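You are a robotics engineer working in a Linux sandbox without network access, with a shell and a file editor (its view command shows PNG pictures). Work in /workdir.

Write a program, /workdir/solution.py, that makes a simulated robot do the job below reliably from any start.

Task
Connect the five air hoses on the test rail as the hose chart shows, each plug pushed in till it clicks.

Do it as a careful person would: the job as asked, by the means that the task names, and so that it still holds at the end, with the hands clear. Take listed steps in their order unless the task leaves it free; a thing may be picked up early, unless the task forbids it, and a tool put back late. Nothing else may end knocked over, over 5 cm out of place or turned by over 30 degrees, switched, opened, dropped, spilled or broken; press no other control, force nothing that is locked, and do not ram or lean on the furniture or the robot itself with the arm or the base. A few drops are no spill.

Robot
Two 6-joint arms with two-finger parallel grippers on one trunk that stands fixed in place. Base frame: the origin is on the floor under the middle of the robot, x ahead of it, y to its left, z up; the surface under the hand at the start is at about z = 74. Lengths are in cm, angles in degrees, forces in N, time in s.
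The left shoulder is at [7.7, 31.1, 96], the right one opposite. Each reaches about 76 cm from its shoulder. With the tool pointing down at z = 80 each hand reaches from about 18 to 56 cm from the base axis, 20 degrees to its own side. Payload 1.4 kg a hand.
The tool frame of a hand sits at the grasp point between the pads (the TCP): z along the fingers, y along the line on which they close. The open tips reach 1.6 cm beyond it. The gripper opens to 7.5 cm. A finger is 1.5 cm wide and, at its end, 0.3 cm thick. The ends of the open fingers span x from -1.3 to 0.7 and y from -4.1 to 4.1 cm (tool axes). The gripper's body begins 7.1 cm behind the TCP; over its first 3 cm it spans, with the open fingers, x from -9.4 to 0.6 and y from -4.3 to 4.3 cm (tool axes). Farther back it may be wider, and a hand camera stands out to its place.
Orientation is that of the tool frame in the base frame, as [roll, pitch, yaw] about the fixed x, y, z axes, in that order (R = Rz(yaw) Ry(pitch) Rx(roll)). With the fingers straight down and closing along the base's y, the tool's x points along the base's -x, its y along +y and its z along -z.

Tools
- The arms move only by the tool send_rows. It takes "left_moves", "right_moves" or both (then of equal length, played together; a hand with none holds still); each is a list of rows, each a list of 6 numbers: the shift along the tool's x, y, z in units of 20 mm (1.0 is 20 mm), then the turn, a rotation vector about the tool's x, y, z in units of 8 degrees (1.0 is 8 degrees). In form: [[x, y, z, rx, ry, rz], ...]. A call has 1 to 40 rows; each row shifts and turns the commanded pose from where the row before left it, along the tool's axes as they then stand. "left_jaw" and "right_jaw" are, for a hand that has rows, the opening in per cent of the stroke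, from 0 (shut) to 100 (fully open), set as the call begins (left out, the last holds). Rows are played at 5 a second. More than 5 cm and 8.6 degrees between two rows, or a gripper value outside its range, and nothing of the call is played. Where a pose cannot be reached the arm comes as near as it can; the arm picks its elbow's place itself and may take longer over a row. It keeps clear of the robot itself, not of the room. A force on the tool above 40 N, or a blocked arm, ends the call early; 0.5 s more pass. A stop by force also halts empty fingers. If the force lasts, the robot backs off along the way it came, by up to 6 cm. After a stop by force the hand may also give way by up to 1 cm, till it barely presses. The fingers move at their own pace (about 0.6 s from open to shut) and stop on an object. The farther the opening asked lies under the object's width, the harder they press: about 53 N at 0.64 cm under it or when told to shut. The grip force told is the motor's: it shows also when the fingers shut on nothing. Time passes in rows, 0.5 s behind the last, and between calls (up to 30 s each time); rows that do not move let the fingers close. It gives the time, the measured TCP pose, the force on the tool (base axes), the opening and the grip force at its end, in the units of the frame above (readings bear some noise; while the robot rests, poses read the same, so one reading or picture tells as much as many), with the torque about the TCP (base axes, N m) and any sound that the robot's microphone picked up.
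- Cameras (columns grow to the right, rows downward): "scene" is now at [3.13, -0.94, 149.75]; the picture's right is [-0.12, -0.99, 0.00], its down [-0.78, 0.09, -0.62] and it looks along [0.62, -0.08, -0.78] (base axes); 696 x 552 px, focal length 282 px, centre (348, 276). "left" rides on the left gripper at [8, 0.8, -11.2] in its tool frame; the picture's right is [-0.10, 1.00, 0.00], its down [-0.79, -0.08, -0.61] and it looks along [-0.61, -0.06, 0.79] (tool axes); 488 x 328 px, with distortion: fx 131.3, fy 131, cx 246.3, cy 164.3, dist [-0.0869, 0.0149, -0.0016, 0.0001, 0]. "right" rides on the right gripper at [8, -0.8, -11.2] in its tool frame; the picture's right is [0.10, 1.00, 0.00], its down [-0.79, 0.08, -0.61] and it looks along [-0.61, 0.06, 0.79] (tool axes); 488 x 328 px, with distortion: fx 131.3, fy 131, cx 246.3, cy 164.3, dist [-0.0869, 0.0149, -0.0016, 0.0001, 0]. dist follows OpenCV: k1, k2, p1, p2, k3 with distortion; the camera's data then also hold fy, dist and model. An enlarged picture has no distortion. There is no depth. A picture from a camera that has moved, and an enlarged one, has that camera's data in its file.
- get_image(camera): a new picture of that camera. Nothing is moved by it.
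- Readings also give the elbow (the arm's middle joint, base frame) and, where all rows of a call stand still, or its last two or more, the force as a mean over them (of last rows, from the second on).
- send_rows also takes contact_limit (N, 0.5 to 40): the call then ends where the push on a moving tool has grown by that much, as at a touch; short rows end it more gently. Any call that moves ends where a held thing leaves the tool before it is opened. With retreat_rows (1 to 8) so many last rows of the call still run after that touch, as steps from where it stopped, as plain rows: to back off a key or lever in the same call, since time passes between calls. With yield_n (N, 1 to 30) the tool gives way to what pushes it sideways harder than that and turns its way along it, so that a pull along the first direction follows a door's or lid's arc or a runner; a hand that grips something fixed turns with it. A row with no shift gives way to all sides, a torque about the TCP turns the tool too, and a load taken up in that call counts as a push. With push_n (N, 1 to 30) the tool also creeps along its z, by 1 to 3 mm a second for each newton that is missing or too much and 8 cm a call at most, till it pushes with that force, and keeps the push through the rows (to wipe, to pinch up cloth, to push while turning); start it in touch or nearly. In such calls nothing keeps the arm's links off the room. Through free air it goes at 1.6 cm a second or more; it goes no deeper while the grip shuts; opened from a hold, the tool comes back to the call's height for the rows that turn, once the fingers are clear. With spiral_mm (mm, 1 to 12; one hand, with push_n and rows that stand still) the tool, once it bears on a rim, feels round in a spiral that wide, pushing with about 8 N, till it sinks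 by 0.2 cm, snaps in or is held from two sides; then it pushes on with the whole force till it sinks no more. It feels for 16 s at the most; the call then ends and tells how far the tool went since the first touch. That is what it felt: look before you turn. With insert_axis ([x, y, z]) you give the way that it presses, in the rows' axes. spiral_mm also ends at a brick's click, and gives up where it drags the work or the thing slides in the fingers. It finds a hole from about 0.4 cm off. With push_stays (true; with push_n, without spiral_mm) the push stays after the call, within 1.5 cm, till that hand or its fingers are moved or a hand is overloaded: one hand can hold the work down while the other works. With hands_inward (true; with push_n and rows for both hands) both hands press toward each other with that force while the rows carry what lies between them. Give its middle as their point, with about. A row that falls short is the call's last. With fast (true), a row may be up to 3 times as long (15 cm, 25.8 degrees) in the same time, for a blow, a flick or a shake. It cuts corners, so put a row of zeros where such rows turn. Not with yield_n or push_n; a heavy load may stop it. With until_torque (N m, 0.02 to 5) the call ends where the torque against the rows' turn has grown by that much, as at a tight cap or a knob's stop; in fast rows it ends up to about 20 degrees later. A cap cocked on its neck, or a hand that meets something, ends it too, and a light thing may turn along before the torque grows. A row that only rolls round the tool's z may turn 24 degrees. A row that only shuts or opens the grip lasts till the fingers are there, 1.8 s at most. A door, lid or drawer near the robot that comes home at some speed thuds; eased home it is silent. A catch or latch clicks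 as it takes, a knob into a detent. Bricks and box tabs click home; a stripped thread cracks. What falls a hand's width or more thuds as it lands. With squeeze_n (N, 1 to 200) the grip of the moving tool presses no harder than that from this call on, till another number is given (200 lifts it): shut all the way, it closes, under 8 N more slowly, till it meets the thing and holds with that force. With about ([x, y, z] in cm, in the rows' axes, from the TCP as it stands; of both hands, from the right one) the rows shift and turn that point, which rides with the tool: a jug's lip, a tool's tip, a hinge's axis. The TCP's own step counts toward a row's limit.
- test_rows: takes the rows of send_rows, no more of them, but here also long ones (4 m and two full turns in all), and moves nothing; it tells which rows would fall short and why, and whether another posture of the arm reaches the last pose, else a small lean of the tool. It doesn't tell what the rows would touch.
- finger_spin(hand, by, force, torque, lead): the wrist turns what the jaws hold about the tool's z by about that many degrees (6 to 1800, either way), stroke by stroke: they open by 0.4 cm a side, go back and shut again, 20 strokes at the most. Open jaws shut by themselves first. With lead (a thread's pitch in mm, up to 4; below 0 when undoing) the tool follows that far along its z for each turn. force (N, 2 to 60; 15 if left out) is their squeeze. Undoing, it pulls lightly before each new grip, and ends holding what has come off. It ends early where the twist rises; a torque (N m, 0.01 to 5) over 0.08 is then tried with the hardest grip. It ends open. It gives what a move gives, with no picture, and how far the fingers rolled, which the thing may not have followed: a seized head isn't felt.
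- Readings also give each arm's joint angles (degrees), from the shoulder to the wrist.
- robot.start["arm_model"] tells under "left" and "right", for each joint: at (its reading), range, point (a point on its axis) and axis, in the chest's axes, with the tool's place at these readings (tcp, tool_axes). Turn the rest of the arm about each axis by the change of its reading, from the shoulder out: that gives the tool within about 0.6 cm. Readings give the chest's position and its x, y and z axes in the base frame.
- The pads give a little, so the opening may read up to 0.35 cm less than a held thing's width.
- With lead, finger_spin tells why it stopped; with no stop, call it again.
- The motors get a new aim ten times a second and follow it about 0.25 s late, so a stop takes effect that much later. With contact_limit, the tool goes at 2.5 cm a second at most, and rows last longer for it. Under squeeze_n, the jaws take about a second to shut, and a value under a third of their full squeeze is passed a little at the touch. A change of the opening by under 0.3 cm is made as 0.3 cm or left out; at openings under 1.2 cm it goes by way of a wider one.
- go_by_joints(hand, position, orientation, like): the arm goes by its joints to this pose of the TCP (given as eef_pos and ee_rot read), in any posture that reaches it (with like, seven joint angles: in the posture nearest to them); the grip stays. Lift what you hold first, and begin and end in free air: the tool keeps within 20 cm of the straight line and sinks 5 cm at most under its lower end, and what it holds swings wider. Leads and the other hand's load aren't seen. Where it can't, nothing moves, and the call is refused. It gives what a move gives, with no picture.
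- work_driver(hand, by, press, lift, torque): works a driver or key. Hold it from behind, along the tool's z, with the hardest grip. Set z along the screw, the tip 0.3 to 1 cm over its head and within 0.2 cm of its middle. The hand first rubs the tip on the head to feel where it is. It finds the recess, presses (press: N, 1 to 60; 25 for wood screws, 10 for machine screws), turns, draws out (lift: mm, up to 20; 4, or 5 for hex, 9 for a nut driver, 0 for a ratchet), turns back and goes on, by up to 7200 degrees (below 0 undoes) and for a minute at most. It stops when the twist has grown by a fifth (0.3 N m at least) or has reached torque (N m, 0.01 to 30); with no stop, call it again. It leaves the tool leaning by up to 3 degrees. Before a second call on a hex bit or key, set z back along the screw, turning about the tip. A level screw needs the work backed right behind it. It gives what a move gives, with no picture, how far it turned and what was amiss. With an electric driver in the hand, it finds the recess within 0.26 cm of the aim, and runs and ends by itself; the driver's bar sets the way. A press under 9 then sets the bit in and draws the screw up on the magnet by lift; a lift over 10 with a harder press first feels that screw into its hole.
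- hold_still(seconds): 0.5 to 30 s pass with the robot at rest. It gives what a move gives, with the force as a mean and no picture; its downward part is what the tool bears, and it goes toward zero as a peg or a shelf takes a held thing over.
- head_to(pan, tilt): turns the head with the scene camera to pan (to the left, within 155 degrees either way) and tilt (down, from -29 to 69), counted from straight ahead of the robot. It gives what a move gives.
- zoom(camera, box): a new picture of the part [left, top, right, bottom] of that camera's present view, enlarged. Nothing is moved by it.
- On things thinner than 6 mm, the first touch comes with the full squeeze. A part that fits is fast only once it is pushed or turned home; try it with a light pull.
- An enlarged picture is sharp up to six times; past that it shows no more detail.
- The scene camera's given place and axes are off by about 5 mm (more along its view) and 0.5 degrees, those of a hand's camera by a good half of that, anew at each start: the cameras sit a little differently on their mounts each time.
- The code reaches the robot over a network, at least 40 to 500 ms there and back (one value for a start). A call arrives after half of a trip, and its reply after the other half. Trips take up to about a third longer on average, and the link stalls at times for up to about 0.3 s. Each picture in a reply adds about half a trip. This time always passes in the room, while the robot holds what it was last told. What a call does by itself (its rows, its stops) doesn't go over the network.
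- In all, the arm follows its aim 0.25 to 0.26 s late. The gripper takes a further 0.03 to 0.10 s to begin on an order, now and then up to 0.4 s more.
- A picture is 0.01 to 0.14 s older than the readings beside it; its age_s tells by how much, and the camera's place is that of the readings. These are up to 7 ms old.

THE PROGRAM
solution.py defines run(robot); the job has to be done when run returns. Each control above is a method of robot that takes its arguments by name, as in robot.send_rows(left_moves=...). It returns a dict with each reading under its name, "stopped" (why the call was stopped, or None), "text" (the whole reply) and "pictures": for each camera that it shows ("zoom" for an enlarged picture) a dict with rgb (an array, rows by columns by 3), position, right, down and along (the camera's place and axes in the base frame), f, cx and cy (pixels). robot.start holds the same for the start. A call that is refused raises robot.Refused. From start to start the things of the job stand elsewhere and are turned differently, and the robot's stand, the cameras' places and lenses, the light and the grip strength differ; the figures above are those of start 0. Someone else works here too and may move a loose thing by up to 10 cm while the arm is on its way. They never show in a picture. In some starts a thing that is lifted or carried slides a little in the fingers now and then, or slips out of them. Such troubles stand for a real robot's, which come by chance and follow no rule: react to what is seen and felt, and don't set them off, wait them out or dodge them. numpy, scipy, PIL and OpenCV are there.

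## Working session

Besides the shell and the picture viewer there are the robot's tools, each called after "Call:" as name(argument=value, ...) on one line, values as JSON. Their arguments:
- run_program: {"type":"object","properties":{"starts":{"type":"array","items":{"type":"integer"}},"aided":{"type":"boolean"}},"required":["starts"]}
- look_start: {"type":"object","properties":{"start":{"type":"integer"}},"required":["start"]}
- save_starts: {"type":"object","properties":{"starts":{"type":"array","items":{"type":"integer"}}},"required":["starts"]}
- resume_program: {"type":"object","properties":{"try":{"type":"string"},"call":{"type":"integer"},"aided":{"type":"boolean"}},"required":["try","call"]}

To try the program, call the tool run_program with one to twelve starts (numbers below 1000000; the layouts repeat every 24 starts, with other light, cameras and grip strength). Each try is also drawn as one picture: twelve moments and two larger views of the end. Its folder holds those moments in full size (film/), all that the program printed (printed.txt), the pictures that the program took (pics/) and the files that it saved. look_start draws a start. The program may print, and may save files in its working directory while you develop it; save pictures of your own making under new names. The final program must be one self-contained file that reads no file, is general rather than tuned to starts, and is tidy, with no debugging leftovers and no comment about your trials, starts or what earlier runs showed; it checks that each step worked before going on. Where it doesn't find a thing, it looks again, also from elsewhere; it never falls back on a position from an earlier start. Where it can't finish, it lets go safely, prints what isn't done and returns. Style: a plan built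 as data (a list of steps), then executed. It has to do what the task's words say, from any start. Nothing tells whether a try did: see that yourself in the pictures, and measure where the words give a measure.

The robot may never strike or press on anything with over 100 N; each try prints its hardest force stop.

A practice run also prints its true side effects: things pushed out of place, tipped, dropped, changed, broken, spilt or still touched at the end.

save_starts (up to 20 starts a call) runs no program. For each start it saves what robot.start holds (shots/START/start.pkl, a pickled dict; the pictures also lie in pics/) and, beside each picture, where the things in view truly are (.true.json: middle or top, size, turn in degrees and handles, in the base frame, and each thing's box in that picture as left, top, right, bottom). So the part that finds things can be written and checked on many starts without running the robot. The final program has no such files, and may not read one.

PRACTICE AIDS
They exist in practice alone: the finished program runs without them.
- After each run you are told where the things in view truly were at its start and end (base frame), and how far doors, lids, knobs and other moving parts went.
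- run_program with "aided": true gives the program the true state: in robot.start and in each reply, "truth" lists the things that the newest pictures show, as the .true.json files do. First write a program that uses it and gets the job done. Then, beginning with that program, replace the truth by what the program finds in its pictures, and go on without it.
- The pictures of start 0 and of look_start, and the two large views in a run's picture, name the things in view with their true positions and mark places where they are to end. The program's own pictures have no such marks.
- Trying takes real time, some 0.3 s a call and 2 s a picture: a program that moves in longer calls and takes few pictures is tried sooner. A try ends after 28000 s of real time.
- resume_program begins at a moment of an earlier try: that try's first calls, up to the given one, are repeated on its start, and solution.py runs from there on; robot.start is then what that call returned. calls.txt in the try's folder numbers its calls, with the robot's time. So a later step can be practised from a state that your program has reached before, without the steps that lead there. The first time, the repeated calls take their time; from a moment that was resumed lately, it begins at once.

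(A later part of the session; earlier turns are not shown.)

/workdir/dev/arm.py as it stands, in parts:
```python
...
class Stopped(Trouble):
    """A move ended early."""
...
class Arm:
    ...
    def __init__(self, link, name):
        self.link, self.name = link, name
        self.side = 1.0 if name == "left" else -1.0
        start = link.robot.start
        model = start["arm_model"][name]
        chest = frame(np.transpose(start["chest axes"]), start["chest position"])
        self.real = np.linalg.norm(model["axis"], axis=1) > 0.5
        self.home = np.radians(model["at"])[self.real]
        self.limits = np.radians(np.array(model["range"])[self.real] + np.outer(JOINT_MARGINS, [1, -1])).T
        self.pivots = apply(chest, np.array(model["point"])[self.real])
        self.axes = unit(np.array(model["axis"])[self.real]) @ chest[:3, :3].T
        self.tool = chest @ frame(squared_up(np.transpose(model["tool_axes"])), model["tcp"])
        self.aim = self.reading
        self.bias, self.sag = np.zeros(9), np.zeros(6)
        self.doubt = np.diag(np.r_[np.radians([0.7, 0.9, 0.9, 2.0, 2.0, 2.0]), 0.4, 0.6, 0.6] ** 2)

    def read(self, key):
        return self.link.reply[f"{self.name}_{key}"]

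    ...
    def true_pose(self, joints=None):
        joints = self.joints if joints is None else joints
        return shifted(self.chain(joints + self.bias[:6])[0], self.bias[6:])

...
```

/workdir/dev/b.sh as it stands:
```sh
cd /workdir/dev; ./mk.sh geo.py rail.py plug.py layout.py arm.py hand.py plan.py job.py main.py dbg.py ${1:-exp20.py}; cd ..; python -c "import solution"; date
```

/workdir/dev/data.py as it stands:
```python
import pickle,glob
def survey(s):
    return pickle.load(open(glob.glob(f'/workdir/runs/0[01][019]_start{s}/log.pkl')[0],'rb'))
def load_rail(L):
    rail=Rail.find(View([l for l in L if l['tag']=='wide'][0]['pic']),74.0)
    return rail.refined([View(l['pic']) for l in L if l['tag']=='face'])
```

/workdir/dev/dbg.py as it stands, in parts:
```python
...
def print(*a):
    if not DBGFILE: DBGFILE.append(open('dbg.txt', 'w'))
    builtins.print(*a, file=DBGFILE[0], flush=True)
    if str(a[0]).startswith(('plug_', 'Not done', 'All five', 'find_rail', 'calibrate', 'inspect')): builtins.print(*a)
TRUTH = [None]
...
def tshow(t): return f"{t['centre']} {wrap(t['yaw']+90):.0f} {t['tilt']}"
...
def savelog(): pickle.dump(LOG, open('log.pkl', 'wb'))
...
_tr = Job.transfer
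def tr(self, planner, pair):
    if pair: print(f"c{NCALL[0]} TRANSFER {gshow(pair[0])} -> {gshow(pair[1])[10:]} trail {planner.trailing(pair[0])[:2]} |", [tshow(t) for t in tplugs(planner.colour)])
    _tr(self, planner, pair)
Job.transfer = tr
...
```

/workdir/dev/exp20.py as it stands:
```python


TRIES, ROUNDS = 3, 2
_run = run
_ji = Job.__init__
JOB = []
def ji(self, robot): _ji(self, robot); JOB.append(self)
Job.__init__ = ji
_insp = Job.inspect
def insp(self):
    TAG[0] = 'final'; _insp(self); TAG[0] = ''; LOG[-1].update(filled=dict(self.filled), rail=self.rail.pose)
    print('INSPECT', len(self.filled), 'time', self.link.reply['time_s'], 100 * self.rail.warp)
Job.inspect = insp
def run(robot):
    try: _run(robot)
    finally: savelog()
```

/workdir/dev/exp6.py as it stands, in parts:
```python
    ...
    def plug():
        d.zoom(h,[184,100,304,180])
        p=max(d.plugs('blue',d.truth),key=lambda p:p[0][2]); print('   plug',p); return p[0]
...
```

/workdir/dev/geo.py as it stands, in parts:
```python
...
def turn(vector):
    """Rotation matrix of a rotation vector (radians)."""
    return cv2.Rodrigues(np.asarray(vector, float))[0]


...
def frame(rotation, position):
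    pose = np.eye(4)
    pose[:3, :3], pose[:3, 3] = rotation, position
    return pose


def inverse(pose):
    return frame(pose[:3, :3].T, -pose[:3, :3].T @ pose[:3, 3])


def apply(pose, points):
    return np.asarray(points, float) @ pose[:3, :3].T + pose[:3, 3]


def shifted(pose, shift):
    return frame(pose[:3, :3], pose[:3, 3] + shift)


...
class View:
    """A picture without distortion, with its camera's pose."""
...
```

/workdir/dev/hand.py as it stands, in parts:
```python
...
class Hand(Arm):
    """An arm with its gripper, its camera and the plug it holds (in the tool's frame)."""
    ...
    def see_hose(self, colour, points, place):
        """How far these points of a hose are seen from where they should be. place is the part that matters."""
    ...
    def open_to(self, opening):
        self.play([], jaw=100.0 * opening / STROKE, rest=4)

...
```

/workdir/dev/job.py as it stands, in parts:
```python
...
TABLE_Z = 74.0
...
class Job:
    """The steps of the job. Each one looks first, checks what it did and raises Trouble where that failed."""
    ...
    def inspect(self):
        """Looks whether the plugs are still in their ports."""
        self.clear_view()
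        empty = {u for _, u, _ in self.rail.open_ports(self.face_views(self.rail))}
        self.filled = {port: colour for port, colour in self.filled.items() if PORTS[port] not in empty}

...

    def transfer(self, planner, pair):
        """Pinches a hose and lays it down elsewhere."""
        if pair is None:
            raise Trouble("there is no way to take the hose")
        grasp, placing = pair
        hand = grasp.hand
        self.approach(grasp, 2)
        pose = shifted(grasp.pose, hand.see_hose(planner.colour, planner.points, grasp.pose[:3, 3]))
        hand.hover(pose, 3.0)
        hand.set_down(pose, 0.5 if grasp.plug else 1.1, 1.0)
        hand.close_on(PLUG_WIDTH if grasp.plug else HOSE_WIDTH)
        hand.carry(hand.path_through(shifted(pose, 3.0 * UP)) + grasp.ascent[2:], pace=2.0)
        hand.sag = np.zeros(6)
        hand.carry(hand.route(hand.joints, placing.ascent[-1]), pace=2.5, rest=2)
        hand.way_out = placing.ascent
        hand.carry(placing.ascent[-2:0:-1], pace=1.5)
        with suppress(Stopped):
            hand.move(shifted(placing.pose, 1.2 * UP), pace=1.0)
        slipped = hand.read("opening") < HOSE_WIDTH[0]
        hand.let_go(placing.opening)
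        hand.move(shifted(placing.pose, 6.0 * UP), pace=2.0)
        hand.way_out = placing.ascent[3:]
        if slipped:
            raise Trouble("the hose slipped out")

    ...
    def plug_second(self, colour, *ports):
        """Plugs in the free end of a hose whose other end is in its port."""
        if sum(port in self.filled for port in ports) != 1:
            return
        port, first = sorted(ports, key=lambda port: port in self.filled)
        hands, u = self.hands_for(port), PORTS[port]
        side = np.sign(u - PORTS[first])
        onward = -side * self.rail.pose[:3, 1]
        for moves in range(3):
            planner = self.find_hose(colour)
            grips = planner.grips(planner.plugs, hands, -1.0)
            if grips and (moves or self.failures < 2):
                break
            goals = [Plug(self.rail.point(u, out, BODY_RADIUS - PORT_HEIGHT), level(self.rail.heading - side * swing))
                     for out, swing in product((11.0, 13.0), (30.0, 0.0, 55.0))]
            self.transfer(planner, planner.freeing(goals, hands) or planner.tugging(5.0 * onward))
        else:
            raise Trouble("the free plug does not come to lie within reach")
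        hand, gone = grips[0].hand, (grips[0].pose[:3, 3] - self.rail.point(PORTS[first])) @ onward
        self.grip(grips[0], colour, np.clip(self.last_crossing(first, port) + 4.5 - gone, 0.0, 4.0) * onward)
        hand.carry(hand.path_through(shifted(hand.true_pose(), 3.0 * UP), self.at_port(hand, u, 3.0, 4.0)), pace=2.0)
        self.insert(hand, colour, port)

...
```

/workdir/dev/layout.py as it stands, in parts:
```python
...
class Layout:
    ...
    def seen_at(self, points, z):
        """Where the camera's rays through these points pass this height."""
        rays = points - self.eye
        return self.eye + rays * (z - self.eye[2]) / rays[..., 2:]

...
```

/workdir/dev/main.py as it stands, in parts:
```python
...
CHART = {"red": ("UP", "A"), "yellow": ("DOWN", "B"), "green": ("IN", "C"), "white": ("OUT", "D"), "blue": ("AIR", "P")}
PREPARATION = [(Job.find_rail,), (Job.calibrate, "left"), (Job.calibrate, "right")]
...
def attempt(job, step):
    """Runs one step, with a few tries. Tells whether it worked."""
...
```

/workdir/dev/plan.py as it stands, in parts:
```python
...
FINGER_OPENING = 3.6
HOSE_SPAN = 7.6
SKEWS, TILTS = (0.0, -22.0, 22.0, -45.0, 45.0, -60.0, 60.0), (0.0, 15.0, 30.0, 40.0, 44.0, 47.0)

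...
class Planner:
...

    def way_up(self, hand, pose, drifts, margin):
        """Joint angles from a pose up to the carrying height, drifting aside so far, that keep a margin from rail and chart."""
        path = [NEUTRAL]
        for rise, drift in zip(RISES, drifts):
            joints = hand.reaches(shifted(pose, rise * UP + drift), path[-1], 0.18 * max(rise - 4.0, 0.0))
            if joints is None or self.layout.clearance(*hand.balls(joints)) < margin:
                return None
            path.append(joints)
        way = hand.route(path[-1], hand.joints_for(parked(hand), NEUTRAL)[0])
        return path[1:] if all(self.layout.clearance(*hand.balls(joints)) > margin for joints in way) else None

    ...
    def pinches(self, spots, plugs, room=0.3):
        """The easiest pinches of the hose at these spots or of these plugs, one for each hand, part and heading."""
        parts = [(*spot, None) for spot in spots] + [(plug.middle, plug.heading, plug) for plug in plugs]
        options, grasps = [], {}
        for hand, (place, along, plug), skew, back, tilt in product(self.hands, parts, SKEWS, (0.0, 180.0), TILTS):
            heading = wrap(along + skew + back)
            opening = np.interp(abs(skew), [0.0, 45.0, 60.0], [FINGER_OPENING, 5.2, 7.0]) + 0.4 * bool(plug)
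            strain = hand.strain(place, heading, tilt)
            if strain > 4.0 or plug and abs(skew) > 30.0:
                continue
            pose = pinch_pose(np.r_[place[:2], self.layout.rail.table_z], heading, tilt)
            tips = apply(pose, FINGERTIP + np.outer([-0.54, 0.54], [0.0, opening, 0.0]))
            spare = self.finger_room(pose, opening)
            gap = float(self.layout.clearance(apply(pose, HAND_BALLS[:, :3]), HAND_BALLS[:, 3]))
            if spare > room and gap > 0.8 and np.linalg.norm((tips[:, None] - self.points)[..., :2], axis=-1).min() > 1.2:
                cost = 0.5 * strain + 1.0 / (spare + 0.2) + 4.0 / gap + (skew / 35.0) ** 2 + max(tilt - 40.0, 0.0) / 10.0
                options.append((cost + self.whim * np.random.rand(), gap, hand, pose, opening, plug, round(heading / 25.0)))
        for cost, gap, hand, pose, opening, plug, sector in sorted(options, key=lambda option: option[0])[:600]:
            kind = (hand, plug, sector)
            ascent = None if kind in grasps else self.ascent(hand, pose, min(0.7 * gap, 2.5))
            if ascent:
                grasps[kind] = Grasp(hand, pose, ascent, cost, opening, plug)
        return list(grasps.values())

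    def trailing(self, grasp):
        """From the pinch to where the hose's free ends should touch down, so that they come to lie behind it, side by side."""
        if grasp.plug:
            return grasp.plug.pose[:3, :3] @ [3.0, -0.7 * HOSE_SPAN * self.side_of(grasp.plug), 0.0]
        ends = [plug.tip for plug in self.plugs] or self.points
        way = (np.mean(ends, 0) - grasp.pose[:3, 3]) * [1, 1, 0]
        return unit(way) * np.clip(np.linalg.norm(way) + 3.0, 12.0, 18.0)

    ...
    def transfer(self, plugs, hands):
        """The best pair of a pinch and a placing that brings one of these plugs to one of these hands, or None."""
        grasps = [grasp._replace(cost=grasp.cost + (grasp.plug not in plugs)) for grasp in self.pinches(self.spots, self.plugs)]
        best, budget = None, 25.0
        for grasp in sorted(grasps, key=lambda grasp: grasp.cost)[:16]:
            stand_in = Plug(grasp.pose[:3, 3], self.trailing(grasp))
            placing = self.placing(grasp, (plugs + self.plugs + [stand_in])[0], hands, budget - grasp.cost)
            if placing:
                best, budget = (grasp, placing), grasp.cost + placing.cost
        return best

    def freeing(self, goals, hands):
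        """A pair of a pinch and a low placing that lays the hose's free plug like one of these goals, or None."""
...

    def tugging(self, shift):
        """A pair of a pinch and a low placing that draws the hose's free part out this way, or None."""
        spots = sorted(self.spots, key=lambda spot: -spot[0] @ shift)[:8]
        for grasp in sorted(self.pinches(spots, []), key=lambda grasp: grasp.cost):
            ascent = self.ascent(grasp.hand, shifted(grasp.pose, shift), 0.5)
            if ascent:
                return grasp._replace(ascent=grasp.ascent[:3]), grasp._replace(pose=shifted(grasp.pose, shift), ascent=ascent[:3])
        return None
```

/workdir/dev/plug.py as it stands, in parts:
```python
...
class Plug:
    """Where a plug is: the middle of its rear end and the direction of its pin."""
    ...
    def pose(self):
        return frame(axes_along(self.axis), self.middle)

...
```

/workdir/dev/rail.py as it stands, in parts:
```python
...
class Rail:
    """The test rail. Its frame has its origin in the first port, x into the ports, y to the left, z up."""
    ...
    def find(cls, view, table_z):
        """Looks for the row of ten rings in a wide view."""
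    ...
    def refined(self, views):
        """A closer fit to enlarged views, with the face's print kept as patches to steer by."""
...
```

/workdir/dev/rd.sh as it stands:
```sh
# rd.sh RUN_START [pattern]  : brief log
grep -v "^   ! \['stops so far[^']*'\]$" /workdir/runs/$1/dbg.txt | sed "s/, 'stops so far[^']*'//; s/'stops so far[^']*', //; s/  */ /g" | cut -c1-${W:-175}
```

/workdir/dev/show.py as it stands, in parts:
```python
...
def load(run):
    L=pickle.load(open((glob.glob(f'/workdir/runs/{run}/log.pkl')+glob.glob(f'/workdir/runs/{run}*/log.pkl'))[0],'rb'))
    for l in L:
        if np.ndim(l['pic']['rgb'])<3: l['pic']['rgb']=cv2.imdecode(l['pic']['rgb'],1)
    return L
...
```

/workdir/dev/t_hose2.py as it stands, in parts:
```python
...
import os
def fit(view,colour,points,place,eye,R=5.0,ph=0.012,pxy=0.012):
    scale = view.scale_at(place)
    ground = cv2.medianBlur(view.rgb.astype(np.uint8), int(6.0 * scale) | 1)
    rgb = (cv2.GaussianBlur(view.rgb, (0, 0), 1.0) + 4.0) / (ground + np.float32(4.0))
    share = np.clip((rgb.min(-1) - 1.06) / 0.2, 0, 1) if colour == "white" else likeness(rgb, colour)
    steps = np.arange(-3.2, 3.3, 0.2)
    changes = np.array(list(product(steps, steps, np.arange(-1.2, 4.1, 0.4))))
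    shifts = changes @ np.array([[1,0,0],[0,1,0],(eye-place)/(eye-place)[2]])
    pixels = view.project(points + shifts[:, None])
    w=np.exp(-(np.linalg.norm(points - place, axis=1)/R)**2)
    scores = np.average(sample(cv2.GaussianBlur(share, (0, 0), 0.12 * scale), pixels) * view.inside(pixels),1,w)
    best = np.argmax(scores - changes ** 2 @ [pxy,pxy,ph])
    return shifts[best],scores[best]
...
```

View /workdir/pics/a.png

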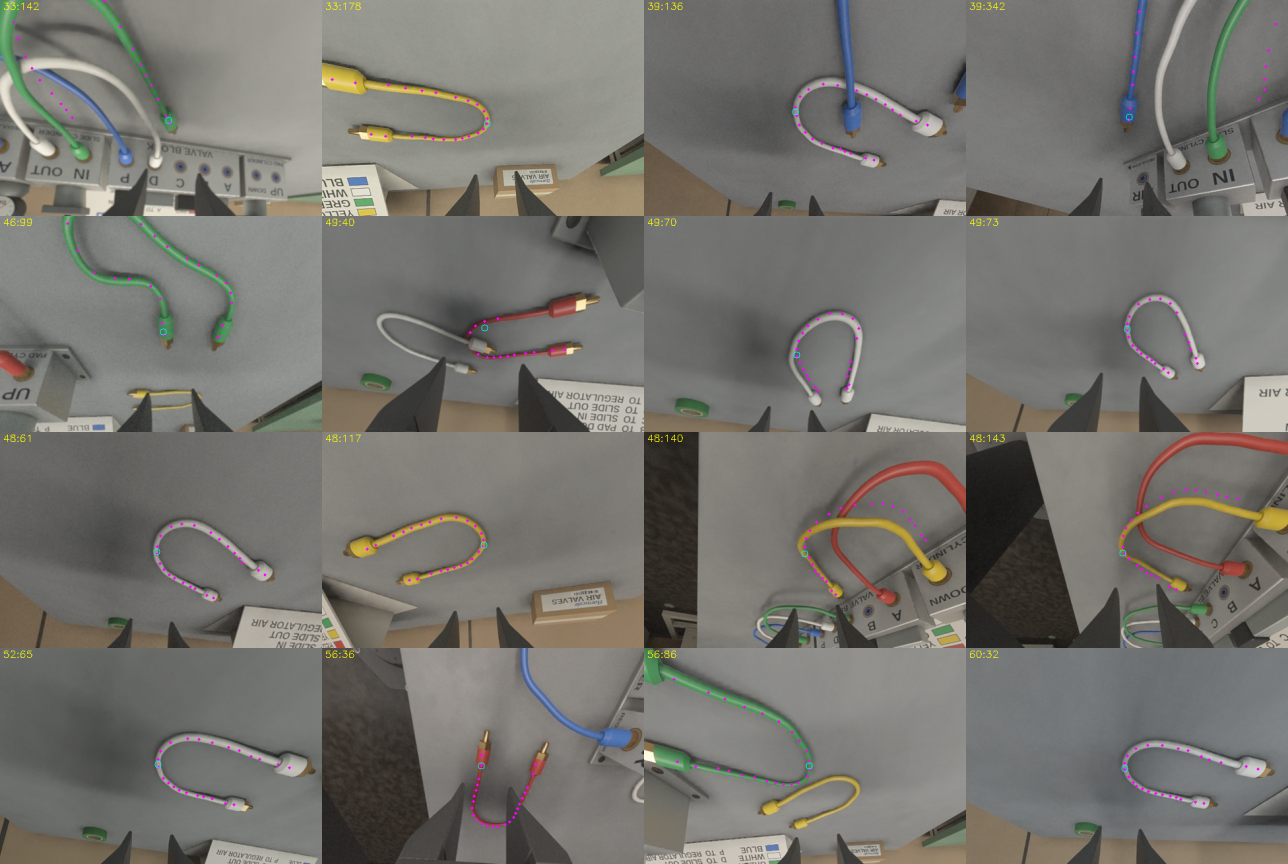

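```bash
cd /workdir/dev; sed -i 's/R=5.0,ph=0.012,pxy=0.012/R=6.0,ph=0.025,pxy=0.008/; s/np.arange(-3.2, 3.3, 0.2)/np.arange(-4.4, 4.5, 0.2)/; s/np.arange(-1.2, 4.1, 0.4)/np.arange(0, 3.3, 0.4)/' t_hose2.py; python t_hose2.py 034 035 036
```

```text
34 33 34 w [-1.6  0.  -0.8] [-2.2 -0.2  0. ] 0.66
34 33 178 y [0.4 0.  0. ] [-0.15 -0.01  0.4 ] 0.84
34 33 217 g [-0.2  0.4  0. ] [-0.2  0.4  0. ] 0.46
34 33 224 g [-0.2  0.   0. ] [0.2 0.4 0. ] 0.67
34 39 342 b [ 0.6 -0.2  0. ] [-0.4  0.8  0. ] 0.78
34 46 96 g [ 0.2 -0.2 -0.4] [0.08 0.01 0.4 ] 0.50
34 46 99 g [0.2 0.4 0. ] [-0.43 -0.03  0.4 ] 0.69
34 49 70 w [3.8 0.  0.8] [ 1.72 -0.4   2.4 ] 0.85
35 48 140 y [ 1.8 -1.8 -0.8] [ 0.  -0.4  0. ] 0.43
35 48 143 y [-0.8 -2.  -0.4] [-0.8 -1.   0. ] 0.41
35 52 122 y [-0.8  0.  -0.8] [-1.6  0.   0. ] 0.73
35 60 126 y [-0.8  0.4 -0.8] [-1.6  0.4  0. ] 0.73
36 62 35 w [ 0.  -0.2  0.4] [-0.32 -0.46  1.2 ] 0.47
36 62 94 w [-0.6  1.6 -0.2] [-0.2  0.8  0. ] 0.67
36 62 192 w [ 2.   0.6 -0.2] [0.8 0.2 0. ] 0.92
36 62 201 w [2.8 4.4 0.6] [0.6 3.2 0. ] 0.59
36 64 129 y [ 0.   0.2 -0.2] [-0.6  0.2  0. ] 0.82
36 67 35 w [ 0.2 -0.2  0. ] [-0.36 -0.33  0.4 ] 0.92
36 68 115 g [-0.4 -4.4  0.6] [-0.37 -1.35  0.4 ] 0.32
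36 71 42 w [-0.2  0.8 -0.4] [-0.82  0.67  0.4 ] 0.84
```

```bash
cd /workdir/dev; cp plan.py plan_v2.py; cp job.py job_v2.py; python - <<'EOF'
s=open('plan.py').read()
s=s.replace('HOSE_SPAN = 7.6\n','HOSE_SPAN, HOSE_LEG = 7.6, 11.5\n')
s=s.replace('''    def way_up(self''','''    def off_centre(self, place):
        """How far a place on the hose is from its bend. Hung up by such a place, the hose keeps a kink."""
        return max([HOSE_LEG + apply(inverse(plug.pose), place)[0] for plug in self.plugs] + [0.0])

    def way_up(self''')
s=s.replace('''                options.append((cost + self.whim''','''                cost += 0.0 if plug else (self.off_centre(place) / 2.5) ** 2
                options.append((cost + self.whim''')
s=s.replace("stand_in = Plug(grasp.pose[:3, 3], self.trailing(grasp))","stand_in = Plug(grasp.pose[:3, 3] + self.trailing(grasp), self.trailing(grasp))")
i=s.index('    def tugging')
s=s[:i]+'''    def spreading(self, onward):
        """A pair of a pinch at the bend of a hose that hangs from a port and a low placing that swings its free half onward."""
        inward = self.layout.rail.pose[:3, 0]
        bend = min(self.points, key=inward.dot)
        hanging = (self.layout.seen_at(bend, bend[2] + 1.2) - bend) * [1, 1, 0]
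        spin = turn(np.radians(55.0) * np.cross(inward, onward))
        move = frame(spin, bend + 3.0 * onward - spin @ bend)
        spots = [spot for spot in self.spots if np.linalg.norm(spot[0] - bend - onward) < 3.5]
        for grasp in sorted(self.pinches(spots, [], -1.0), key=lambda grasp: grasp.cost):
            grasp = grasp._replace(pose=shifted(grasp.pose, hanging), ascent=grasp.ascent[:3], opening=grasp.opening + 0.6)
            ascent = self.ascent(grasp.hand, move @ grasp.pose, 0.5)
            if ascent:
                return grasp, grasp._replace(pose=move @ grasp.pose, ascent=ascent[:3])
        return None
'''
open('plan.py','w').write(s)
s=open('job.py').read()
s=s.replace('''    def transfer(self, planner, pair):
        """Pinches a hose and lays it down elsewhere."""''','''    def transfer(self, planner, pair, lying=True):
        """Pinches a hose and lays it down elsewhere. Where it is lying on the table, the hand looks at it first."""''')
s=s.replace('''        pose = shifted(grasp.pose, hand.see_hose(planner.colour, planner.points, grasp.pose[:3, 3]))
''','''        pose = shifted(grasp.pose, hand.see_hose(planner.colour, planner.points, grasp.pose[:3, 3]) if lying else 0.0)
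''')
s=s.replace('''            self.transfer(planner, planner.freeing(goals, hands) or planner.tugging(5.0 * onward))
''','''            pair = planner.freeing(goals, hands)
            self.transfer(planner, pair or planner.spreading(onward), lying=bool(pair))
''')
open('job.py','w').write(s)
s=open('dbg.py').read()
s=s.replace('def tr(self, planner, pair):','def tr(self, planner, pair, lying=True):').replace('_tr(self, planner, pair)','_tr(self, planner, pair, lying)')
open('dbg.py','w').write(s)
EOF
cat > exp23.py <<'EOF'


exec(open('/workdir/dev/exp20.py').read())
SRC, CALL, STEPS = eval(open('/workdir/dev/resume.txt').read())
def run(robot):
    L = pickle.load(open(f'/workdir/runs/{SRC}/log.pkl', 'rb'))
    for l in L: l['pic']['rgb'] = cv2.imdecode(l['pic']['rgb'], 1)
    if 'arm_model' not in robot.start:
        robot.start['arm_model'] = pickle.load(open('/workdir/shots/0/start.pkl', 'rb'))['arm_model']
    job = Job(robot)
    S = [View(l['pic']) for l in L if l['tag'] == 'survey']
    job.rail = Rail.find(S[-4], TABLE_Z).refined(S[-3:]); job.table_z = job.rail.table_z
    job.filled = dict([l for l in L if 'filled' in l and l['call'] <= CALL][-1]['filled'])
    del L
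    try:
        for step in PREPARATION[1:]: attempt(job, step)
        for name, colour in STEPS: attempt(job, (getattr(Job, name), colour, *CHART[colour]))
        job.inspect()
    finally: savelog()
EOF
echo "'036_start68', 365, [('plug_second','green')]" > resume.txt; bash b.sh exp23.py; sed -n 362,368p ../runs/036_start68/calls.txt | cut -c1-150; python t_plan.py 20 14 5 22 1
```

```text
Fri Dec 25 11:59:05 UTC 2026
362 777.4 s send_rows
363 782.9 s send_rows
364 783.0 s zoom
365 783.3 s zoom
366 790.0 s send_rows
367 790.9 s send_rows
368 791.1 s zoom
20  | b11 Dr | r11 Pr t0 (43,-2,-78) 2 | w11 hr t40 (48,-40,26) 1 | g21 Pl t15 (40,30,-56) 3 | y11 hl t40 (50,40,-7) 1 13s
14  | b11 Dr | w11 hr t40 (42,1,81) 2 | g11 Pl t0 (43,5,75) 2 | r11 Pr t0 (43,3,-72) 3 | y21 hl t40 (49,38,-21) 1 15s
5  | b11 Dr | r11 hr t0 (42,-1,-72) 3 | w11 hr t40 (49,-42,10) 1 | g21 hl t40 (45,35,-32) 2 | y11 hl t40 (50,41,-5) 1 22s
22  | b11 Dr | r11 hr t0 (42,4,-61) 4 | w20 hr t40 (47,-36,24) 1 | g20 hl t40 (46,47,-9) 1 | y11 hl t40 (48,43,-26) 2 18s
1  | b11 Dr | r10 hr t47 (42,3,60) 7 | w11 hr t40 (48,-39,23) 1 | g21 Dl | y11 hl t40 (48,38,-30) 1 7s
```

Call:
resume_program(try="036_start68", call=365, aided=true)

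```text
start 68: the program crashed; ended at 785 s after 2 calls; force stops 0; side effects: none; picture: runs/037_start68/film.png
truly, at the start (base frame, cm): red air hose middle [39.9, -39.1, 74.5]; red plug middle [35.2, -30.9, 74.8], turned 6.0 degrees; red plug middle [42.8, -30.1, 74.8], turned 6.0 degrees; yellow air hose middle [65.9, 35.2, 74.5]; yellow plug middle [72.5, 28.6, 74.8], turned -159.0 degrees; yellow plug middle [66.2, 26.1, 74.9], turned -154.0 degrees; green air hose middle [62.8, 32.7, 74.7]; green plug middle [54.6, 28.5, 74.9], turned 141.0 degrees; white air hose middle [66.8, -40.1, 74.5]; white plug middle [62.0, -32.1, 74.8], turned 7.0 degrees; white plug middle [69.5, -31.1, 74.8], turned 7.0 degrees; blue air hose middle [35.3, -9.5, 74.5]; blue plug middle [42.5, -3.5, 74.8], turned -74.0 degrees; blue plug middle [44.6, -10.8, 74.8], turned -74.0 degrees
truly, at the end (base frame, cm): red air hose middle [39.7, 16.3, 77.7]; red plug middle [48.2, 21.3, 78.5], turned -90.0 degrees; red plug middle [48.2, 11.3, 78.5], turned -90.0 degrees; yellow air hose middle [52.5, 38.2, 74.5]; yellow plug middle [60.9, 35.1, 74.8], turned -134.0 degrees; yellow plug middle [57.7, 30.7, 74.8], turned -123.0 degrees; green air hose middle [38.2, -8.5, 77.2]; green plug middle [44.3, -0.6, 74.9], turned -56.0 degrees; green plug middle [48.1, -11.3, 78.5], turned -90.0 degrees; white air hose middle [40.0, -8.5, 77.9]; white plug middle [48.1, -1.3, 78.5], turned -90.0 degrees; white plug middle [48.1, -15.5, 78.5], turned -91.0 degrees; blue air hose middle [40.3, -13.4, 77.7]; blue plug middle [48.1, -5.5, 78.5], turned -89.0 degrees; blue plug middle [48.1, -21.3, 78.5], turned -91.0 degrees
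Traceback (most recent call last):
  File "solution.py", line 1745, in run
    job.rail = Rail.find(S[-4], TABLE_Z).refined(S[-3:]); job.table_z = job.rail.table_z
                         ~^^^^
IndexError: list index out of range
```

```bash
cd /workdir/dev; python - <<'EOF'
exec(open('show.py').read())
L=load('036_start68'); print([(l['tag'],l['cam'],l['call']) for l in L[:12]])
EOF
grep -n "PREPARATION" dbg.py exp20.py
```

```text
[('', 'scene', 5), ('', 'scene', 6), ('', 'scene', 7), ('', 'scene', 8), ('fingers', 'left', 10), ('rail', 'left', 13), ('fingers', 'right', 17), ('rail', 'right', 20), ('table', 'scene', 23), ('table', 'scene', 24), ('table', 'scene', 25), ('table', 'scene', 26)]
```

```bash
cd /workdir/dev; sed -i "s/S = \[View(l\['pic'\]) for l in L if l\['tag'\] == 'survey'\]/S = [View(l['pic']) for l in L[:4]]/" exp23.py; bash b.sh exp23.py
```

```text
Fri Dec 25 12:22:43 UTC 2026
```

Call:
resume_program(try="036_start68", call=365, aided=true)

```text
start 68: the program ran to its end; ended at 931 s after 76 calls; force stops 0; side effects: none; picture: runs/038_start68/film.png
truly, at the start (base frame, cm): red air hose middle [39.9, -39.1, 74.5]; red plug middle [35.2, -30.9, 74.8], turned 6.0 degrees; red plug middle [42.8, -30.1, 74.8], turned 6.0 degrees; yellow air hose middle [65.9, 35.2, 74.5]; yellow plug middle [72.5, 28.6, 74.8], turned -159.0 degrees; yellow plug middle [66.2, 26.1, 74.9], turned -154.0 degrees; green air hose middle [62.8, 32.7, 74.7]; green plug middle [54.6, 28.5, 74.9], turned 141.0 degrees; white air hose middle [66.8, -40.1, 74.5]; white plug middle [62.0, -32.1, 74.8], turned 7.0 degrees; white plug middle [69.5, -31.1, 74.8], turned 7.0 degrees; blue air hose middle [35.3, -9.5, 74.5]; blue plug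 middle [42.5, -3.5, 74.8], turned -74.0 degrees; blue plug middle [44.6, -10.8, 74.8], turned -74.0 degrees
truly, at the end (base frame, cm): red air hose middle [39.7, 16.3, 77.7]; red plug middle [48.2, 21.3, 78.5], turned -90.0 degrees; red plug middle [48.2, 11.3, 78.5], turned -90.0 degrees; yellow air hose middle [52.5, 38.2, 74.5]; yellow plug middle [60.9, 35.1, 74.8], turned -134.0 degrees; yellow plug middle [57.7, 30.7, 74.8], turned -123.0 degrees; green air hose middle [40.0, -4.3, 77.9]; green plug middle [48.1, 2.9, 78.5], turned -90.0 degrees; green plug middle [48.1, -11.3, 78.5], turned -91.0 degrees; white air hose middle [40.0, -8.5, 77.9]; white plug middle [48.1, -1.3, 78.5], turned -90.0 degrees; white plug middle [48.1, -15.5, 78.5], turned -91.0 degrees; blue air hose middle [40.3, -13.4, 77.5]; blue plug middle [48.1, -5.5, 78.5], turned -89.0 degrees; blue plug middle [48.1, -21.3, 78.5], turned -91.0 degrees
```

```bash
cd /workdir; W=185 bash dev/rd.sh 038_start68 | head -40; cd dev; echo "'036_start62', 153, [('plug_second','white')]" > resume.txt
```

```text
 [0] fingers left True [-0.26 -0.08 0.1 ]
 [1] rail True [ 0.82 1.34 -1.77] [1.25 4.38 2.74]
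 [2] fingers right True [-0.32 0.21 0.08]
 [3] rail True [ 0.51 -0.03 -0.91] [-2.82 -0.26 1.88]
c20 [5] FOUND green ['[44.99 0.05 74.03] 30 90 s1 free'] 18 spots t=810
c20 TRANSFER left hose at [33.9 -8.8 74.7] hd -73 tilt 40 open 4.2 cost 1.6 -> at [34.4 -6.2 74.7] hd -18 tilt 40 open 4.2 cost 1.6 trail [14.27 10.97] | ['[44.3, -0.6, 74.9] 34 83', '[
 closed 0.39 miss [0.26 0.02 0.22] [-2.1, 2.4, 7.7]
c36 [7] FOUND green ['[40.3 6.24 74.03] 60 90 s1 free'] 22 spots t=843
c36 TAKE green right plug at [39.5 4.8 74.8] hd 60 tilt 40 open 3.6 cost 0.1 | ['[39.9, 5.8, 74.8] 59 90', '[48.1, -11.3, 78.5] 0 91'] [0. 0. 0.]
 [8] lying green q0.93 d[-0.01 0.07 -0.24] [40.25 6.25 73.83] 58 92 | [39.9, 5.8, 74.8] 59 90
 [9] lying green q0.89 d[-0.12 0.18 0.12] [40.04 6.24 73.94] 59 92 | [39.9, 5.8, 74.8] 59 90
 closed 1.46 miss [ 0.07 -0.07 -0.18] [-1.2, -1.2, 4.7]
 [10] held q0.86 sc0.63 r3/3 d[-0.07 -0.01 -0.04] s0.64 a0.95 t39 [39.28 5.55 77.14] 59 89 | [39.1, 5.1, 77.8] 59 88
 [11] held q0.84 sc0.72 r6/6 d[0.06 0.05 0.01] s0.59 a0.94 t39 [45.26 2.89 78.86] -0 89 | [45.1, 2.4, 79.7] 1 89
 c51 tip [0.41 1.79 1.13] hd 0.3 p -0.7 | [45.1, 2.4, 79.7] 1 89
 c54 tip [ 0.27 0.78 -0.32] hd -0.4 p -0.3 | [46.1, 2.6, 78.2] 0 89
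 c57 tip [-0.19 0.61 0.22] hd 0.3 p 0.1 | [46.3, 3.0, 78.8] 0 90
 c60 tip [-0.03 0.52 0.22] hd -0.4 p 0.1 | [46.4, 2.9, 78.7] 0 90
 c63 tip [0.08 0.84 0.03] hd 0.4 p -0.3 | [46.1, 2.8, 78.5] 0 89
 c67 tip [-0.01 -0.65 -0.02] hd -0.6 p 0.5 | [47.5, 2.9, 78.5] -1 90
 ! ['heard: snap']
INSPECT 8 time 930.2 [-0.14 0.25]
```

Call:
resume_program(try="036_start62", call=153, aided=true)

```text
start 62: the program ran to its end; ended at 470 s after 57 calls; force stops 0; side effects: none; picture: runs/039_start62/film.png
truly, at the start (base frame, cm): red air hose middle [48.1, -41.7, 74.5]; red plug middle [40.3, -36.5, 74.8], turned 32.0 degrees; red plug middle [46.7, -32.4, 74.8], turned 33.0 degrees; yellow plug middle [61.5, 30.8, 74.8], turned 168.0 degrees; green air hose middle [44.8, 33.2, 74.5]; green plug middle [45.8, 23.9, 74.8], turned 163.0 degrees; green plug middle [38.6, 26.1, 74.8], turned 163.0 degrees; white air hose middle [64.6, -38.0, 74.5]; white plug middle [65.6, -28.6, 74.8], turned 18.0 degrees; blue air hose middle [33.9, -10.8, 74.5]; blue plug middle [43.0, -8.3, 74.8], turned -99.0 degrees; blue plug middle [41.8, -15.8, 74.8], turned -99.0 degrees
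truly, at the end (base frame, cm): red air hose middle [48.1, -41.7, 74.5]; red plug middle [40.3, -36.5, 74.8], turned 32.0 degrees; red plug middle [46.7, -32.4, 74.8], turned 33.0 degrees; yellow air hose middle [67.0, 38.4, 74.5]; yellow plug middle [69.0, 29.2, 74.8], turned 168.0 degrees; yellow plug middle [61.5, 30.8, 74.8], turned 168.0 degrees; green air hose middle [44.8, 33.2, 74.5]; green plug middle [45.8, 23.9, 74.8], turned 163.0 degrees; green plug middle [38.6, 26.1, 74.8], turned 163.0 degrees; white air hose middle [40.3, -13.5, 77.2]; white plug middle [48.1, -6.3, 78.5], turned -91.0 degrees; white plug middle [48.1, -20.5, 78.5], turned -90.0 degrees; blue air hose middle [40.4, -18.5, 77.0]; blue plug middle [48.1, -10.6, 78.4], turned -89.0 degrees; blue plug middle [48.1, -26.3, 78.5], turned -91.0 degrees
```

```bash
cd /workdir; grep -h "^   !" runs/03[0-9]*/dbg.txt | sed "s/stops so far[^']*//; s/[0-9.-]\+/N/g" | sort | uniq -c | sort -rn | head -12 | cut -c1-230; grep -H "^plug_" runs/03[3-6]*/dbg.txt | sed 's/.*runs.//; s/dbg.txt:plug_//' | awk -F: '{print $2}' | sed 's/[0-9.-]\+/N/g' | sort | uniq -c | sort -rn | cut -c1-200
```

```text
    239    ! ['heard: snap']
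      5    ! ['left hand out of reach, approached as far as the arm can: row N (row N: joint N at its end (N is at the shoulder); short by N cm and N degrees)']
      1    ! ['stopped in row N (right hand): the force on the tool passed its limit at N N (the readings are from after the stop); the commanded pose is now the measured one']
      1    ! ['stopped in row N (left hand): the force on the tool passed its limit at N N (the readings are from after the stop); the commanded pose is now the measured one']
      1    ! ['heard: thud']
      7  the plug sits badly in the fingers
      7  the plug is not where it was
      6  the pin does not find the port
      6  the fingers did not close on it
      5  there is no way to take the hose
      3  the left arm fell short
      2  the free plug does not come to lie within reach
      1  the plug does not come to lie within reach
      1  the hose is not where it was
```

```bash
cd /workdir; grep -H -B3 -A3 "thud" runs/03[0-9]*/dbg.txt | cut -c1-200; cd dev; cat > exp24.py <<'EOF'


exec(open('/workdir/dev/exp20.py').read())
TRIES, ROUNDS = 4, 2
import random
SLIP = [None]
_carry = Hand.carry
def carry(self, path, **o):
    if SLIP[0] is not None:
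        if SLIP[0] == 0:
            SLIP[0] = None
            k = random.randint(1, len(path))
            _carry(self, path[:k], **o)
            print('plug_ RELEASED at', self.true_pose()[:3, 3], [tshow(t) for t in TRUTH[0] or [] if False])
            self.open_to(3.0); self.open_to(0.0)
            raise Stopped('released')
        SLIP[0] -= 1
    _carry(self, path, **o)
Hand.carry = carry
_attempt = attempt
DONE = set()
def attempt(job, step):
    SLIP[0] = None
    if step not in DONE and step[0].__name__ in ('plug_first', 'plug_second'):
        DONE.add(step)
        if step[0].__name__ == 'plug_second' and random.random() < 0.7: SLIP[0] = 1
        if step[0].__name__ == 'plug_first' and random.random() < 0.3: SLIP[0] = random.randint(1, 3)
    return _attempt(job, step)
EOF
bash b.sh exp24.py
```

```text
runs/036_start67/dbg.txt-c91 TRANSFER right hose at [ 69.9 -49.4  75.7] hd 3 tilt 47 open 3.6 cost 3.1 ->  at [34.  -9.  75.7] hd -33 tilt 47 open 3.6 cost 2.9 trail [-5.52 17.13] | ['[62.1, -37.7, 74
runs/036_start67/dbg.txt- [35] hose score 0.91 shift [ 0.2 -0.2  0. ]
runs/036_start67/dbg.txt-   closed 0.43 miss [-0.05  0.18 -0.01] [-3.1, 0.8, 4.5]
runs/036_start67/dbg.txt:   ! ['heard: thud']
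runs/036_start67/dbg.txt-c108 [37] FOUND white ['[41.86  3.22 75.07] 82 90 s-1 free', '[34.74  4.34 75.07] 82 90 s1 free'] 19 spots t=255
runs/036_start67/dbg.txt-c108 TAKE white right plug at [41.6  1.6 75.8] hd 82 tilt 40 open 3.6 cost 0.6 | ['[33.9, 4.8, 74.8] 79 90', '[41.0, 3.9, 74.8] 80 90']
runs/036_start67/dbg.txt- [38] lying white q0.92 d[ 0.14 -0.1   0.02] [42.01  3.34 75.13] 80 93 | [41.0, 3.9, 74.8] 80 90
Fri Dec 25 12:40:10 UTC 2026
```

Call:
run_program(starts=[68,62,53,70], aided=true)

```text
start 68: the program ran to its end; ended at 1201 s after 579 calls; force stops 0; side effects: none; picture: runs/040_start68/film.png
truly, at the start (base frame, cm): red air hose middle [39.9, -39.1, 74.5]; red plug middle [35.2, -30.9, 74.8], turned 6.0 degrees; red plug middle [42.8, -30.1, 74.8], turned 6.0 degrees; yellow air hose middle [65.9, 35.2, 74.5]; yellow plug middle [72.5, 28.6, 74.8], turned -159.0 degrees; yellow plug middle [66.2, 26.1, 74.9], turned -154.0 degrees; green air hose middle [62.8, 32.7, 74.7]; green plug middle [54.6, 28.5, 74.9], turned 141.0 degrees; white air hose middle [66.8, -40.1, 74.5]; white plug middle [62.0, -32.1, 74.8], turned 7.0 degrees; white plug middle [69.5, -31.1, 74.8], turned 7.0 degrees; blue air hose middle [35.3, -9.5, 74.5]; blue plug middle [42.5, -3.5, 74.8], turned -74.0 degrees; blue plug middle [44.6, -10.8, 74.8], turned -74.0 degrees
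truly, at the end (base frame, cm): red air hose middle [39.7, 16.4, 77.6]; red plug middle [48.2, 21.3, 78.5], turned -90.0 degrees; red plug middle [48.1, 11.3, 78.5], turned -90.0 degrees; yellow air hose middle [39.7, 12.3, 77.8]; yellow plug middle [48.2, 17.1, 78.5], turned -90.0 degrees; yellow plug middle [48.2, 7.1, 78.5], turned -90.0 degrees; green air hose middle [40.0, -4.4, 78.0]; green plug middle [48.1, 2.8, 78.5], turned -88.0 degrees; green plug middle [48.1, -11.3, 78.5], turned -91.0 degrees; white air hose middle [40.0, -8.5, 77.8]; white plug middle [48.1, -1.4, 78.5], turned -89.0 degrees; white plug middle [48.1, -15.5, 78.5], turned -91.0 degrees; blue air hose middle [40.3, -13.4, 77.7]; blue plug middle [48.1, -5.6, 78.5], turned -89.0 degrees; blue plug middle [48.1, -21.3, 78.5], turned -91.0 degrees
plug_ RELEASED at [42.23 -5.71 82.2 ] []
plug_second blue AIR P: released
plug_ RELEASED at [41.29 10.12 80.45] []
plug_second red UP A: released
plug_ RELEASED at [ 46.06 -49.5   74.9 ] []
plug_first white OUT D: released
plug_ RELEASED at [38.98 -2.04 80.11] []
plug_second white OUT D: released
plug_ RELEASED at [42.79 11.67 95.55] []
plug_first yellow DOWN B: released
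plug_first yellow DOWN B: the hose is not where it was
plug_ RELEASED at [42.96  7.5  82.37] []
plug_second yellow DOWN B: released
All five hoses are connected.

start 62: the program ran to its end; ended at 1258 s after 533 calls; force stops 0; side effects: none; picture: runs/040_start62/film.png
truly, at the start (base frame, cm): red air hose middle [48.1, -41.7, 74.5]; red plug middle [40.3, -36.5, 74.8], turned 32.0 degrees; red plug middle [46.7, -32.4, 74.8], turned 33.0 degrees; yellow plug middle [61.5, 30.8, 74.8], turned 168.0 degrees; green air hose middle [44.8, 33.2, 74.5]; green plug middle [45.8, 23.9, 74.8], turned 163.0 degrees; green plug middle [38.6, 26.1, 74.8], turned 163.0 degrees; white air hose middle [64.6, -38.0, 74.5]; white plug middle [65.6, -28.6, 74.8], turned 18.0 degrees; blue air hose middle [33.9, -10.8, 74.5]; blue plug middle [43.0, -8.3, 74.8], turned -99.0 degrees; blue plug middle [41.8, -15.8, 74.8], turned -99.0 degrees
truly, at the end (base frame, cm): red air hose middle [39.7, 11.3, 77.4]; red plug middle [48.2, 16.3, 78.5], turned -90.0 degrees; red plug middle [48.1, 6.3, 78.5], turned -90.0 degrees; yellow air hose middle [39.7, 7.2, 77.7]; yellow plug middle [48.2, 12.1, 78.5], turned -90.0 degrees; yellow plug middle [48.1, 2.1, 78.5], turned -90.0 degrees; green air hose middle [40.0, -9.5, 77.8]; green plug middle [48.1, -2.1, 78.5], turned -90.0 degrees; green plug middle [48.1, -16.3, 78.5], turned -91.0 degrees; white air hose middle [40.1, -13.6, 77.5]; white plug middle [48.1, -6.4, 78.5], turned -89.0 degrees; white plug middle [48.1, -20.5, 78.5], turned -91.0 degrees; blue air hose middle [40.4, -18.4, 77.4]; blue plug middle [48.1, -10.5, 78.5], turned -90.0 degrees; blue plug middle [48.1, -26.3, 78.5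], turned -91.0 degrees
plug_ RELEASED at [ 40.64 -15.26  82.35] []
plug_second blue AIR P: released
plug_ RELEASED at [41.76 -2.81 83.76] []
plug_second green IN C: released
plug_ RELEASED at [42.37  6.19 83.93] []
plug_second red UP A: released
plug_ RELEASED at [39.87  1.12 81.29] []
plug_second yellow DOWN B: released
All five hoses are connected.

start 53: the program ran to its end; ended at 1093 s after 517 calls; force stops 0; side effects: none; picture: runs/040_start53/film.png
truly, at the start (base frame, cm): red air hose middle [46.1, -26.7, 74.8]; red plug middle [38.6, -21.3, 74.8], turned 33.0 degrees; red plug middle [45.0, -17.2, 74.8], turned 33.0 degrees; yellow air hose middle [60.5, 35.6, 74.5]; yellow plug middle [68.2, 30.2, 74.8], turned -149.0 degrees; yellow plug middle [61.8, 26.3, 74.8], turned -149.0 degrees; green air hose middle [56.4, 42.6, 74.7]; green plug middle [54.1, 33.7, 74.9], turned 142.0 degrees; green plug middle [48.5, 37.6, 74.8], turned 146.0 degrees; white air hose middle [62.2, -40.5, 74.5]; white plug middle [60.0, -31.3, 74.8], turned -10.0 degrees; white plug middle [67.4, -32.6, 74.8], turned -10.0 degrees; blue air hose middle [32.5, 9.6, 74.5]; blue plug middle [41.8, 8.1, 74.8], turned -124.0 degrees; blue plug middle [37.6, 1.7, 74.8], turned -124.0 degrees
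truly, at the end (base frame, cm): red air hose middle [39.7, 16.6, 77.8]; red plug middle [48.2, 21.3, 78.5], turned -90.0 degrees; red plug middle [48.1, 11.3, 78.5], turned -90.0 degrees; yellow air hose middle [39.7, 12.1, 78.0]; yellow plug middle [48.2, 17.1, 78.5], turned -90.0 degrees; yellow plug middle [48.2, 7.1, 78.5], turned -90.0 degrees; green air hose middle [40.0, -4.2, 78.0]; green plug middle [48.1, 2.9, 78.5], turned -90.0 degrees; green plug middle [48.1, -11.3, 78.5], turned -91.0 degrees; white air hose middle [40.0, -8.5, 77.8]; white plug middle [48.1, -1.3, 78.5], turned -89.0 degrees; white plug middle [48.1, -15.5, 78.5], turned -91.0 degrees; blue air hose middle [40.3, -13.1, 77.5]; blue plug middle [48.1, -5.6, 78.5], turned -89.0 degrees; blue plug middle [48.1, -21.3, 78.5], turned -93.0 degrees
plug_ RELEASED at [42.68 11.78 82.93] []
plug_second red UP A: released
plug_ RELEASED at [39.09 -2.12 80.59] []
plug_second white OUT D: released
plug_ RELEASED at [ 56.25  40.29 101.33] []
plug_first yellow DOWN B: released
plug_ RELEASED at [42.56  7.86 82.85] []
plug_second yellow DOWN B: released
All five hoses are connected.

start 70: the program ran to its end; ended at 1640 s after 823 calls; force stops 0; side effects: none; picture: runs/040_start70/film.png
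truly, at the start (base frame, cm): red air hose middle [42.1, -24.5, 74.5]; red plug middle [39.7, -15.4, 74.8], turned -10.0 degrees; red plug middle [47.2, -16.7, 74.8], turned -9.0 degrees; yellow air hose middle [64.8, 45.9, 74.5]; yellow plug middle [68.2, 37.1, 74.8], turned 177.0 degrees; yellow plug middle [60.7, 37.4, 74.8], turned 178.0 degrees; green air hose middle [59.9, 33.7, 74.8]; green plug middle [64.8, 25.1, 74.8], turned 159.0 degrees; white air hose middle [63.6, -27.9, 74.5]; white plug middle [55.9, -22.6, 74.8], turned 32.0 degrees; blue air hose middle [31.1, 8.6, 74.5]; blue plug middle [40.4, 9.9, 74.8], turned -107.0 degrees; blue plug middle [38.3, 2.6, 74.8], turned -106.0 degrees
truly, at the end (base frame, cm): red air hose middle [39.7, 21.4, 77.7]; red plug middle [48.2, 26.3, 78.5], turned -90.0 degrees; red plug middle [48.2, 16.3, 78.5], turned -90.0 degrees; yellow air hose middle [39.7, 16.9, 78.2]; yellow plug middle [48.2, 22.1, 78.5], turned -90.0 degrees; yellow plug middle [48.1, 12.1, 78.5], turned -89.0 degrees; green air hose middle [41.7, 1.7, 77.5]; green plug middle [48.1, -6.3, 78.5], turned 90.0 degrees; green plug middle [48.1, 7.9, 78.5], turned 91.0 degrees; white air hose middle [40.0, -3.6, 77.7]; white plug middle [48.1, 3.6, 78.5], turned -89.0 degrees; white plug middle [48.0, -10.5, 78.5], turned -91.0 degrees; blue air hose middle [40.3, -8.8, 77.5]; blue plug middle [48.0, -0.6, 78.5], turned -88.0 degrees; blue plug middle [48.1, -16.3, 78.5], turned -91.0 degrees
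plug_ RELEASED at [42.43 -1.54 82.4 ] []
plug_second blue AIR P: released
plug_ RELEASED at [42.3  16.05 82.01] []
plug_second red UP A: released
plug_ RELEASED at [ 48.17 -45.1   74.77] []
plug_first white OUT D: released
plug_ RELEASED at [50.67 41.45 94.17] []
plug_first green IN C: released
plug_ RELEASED at [42.87  6.79 82.17] []
plug_second green IN C: released
plug_second green IN C: the free plug does not come to lie within reach
plug_second green IN C: the free plug does not come to lie within reach
plug_second green IN C: the fingers did not close on it
plug_ RELEASED at [41.94 12.12 81.47] []
plug_second yellow DOWN B: released
plug_first green IN C: the fingers did not close on it
plug_second green IN C: the fingers did not close on it
All five hoses are connected.
```

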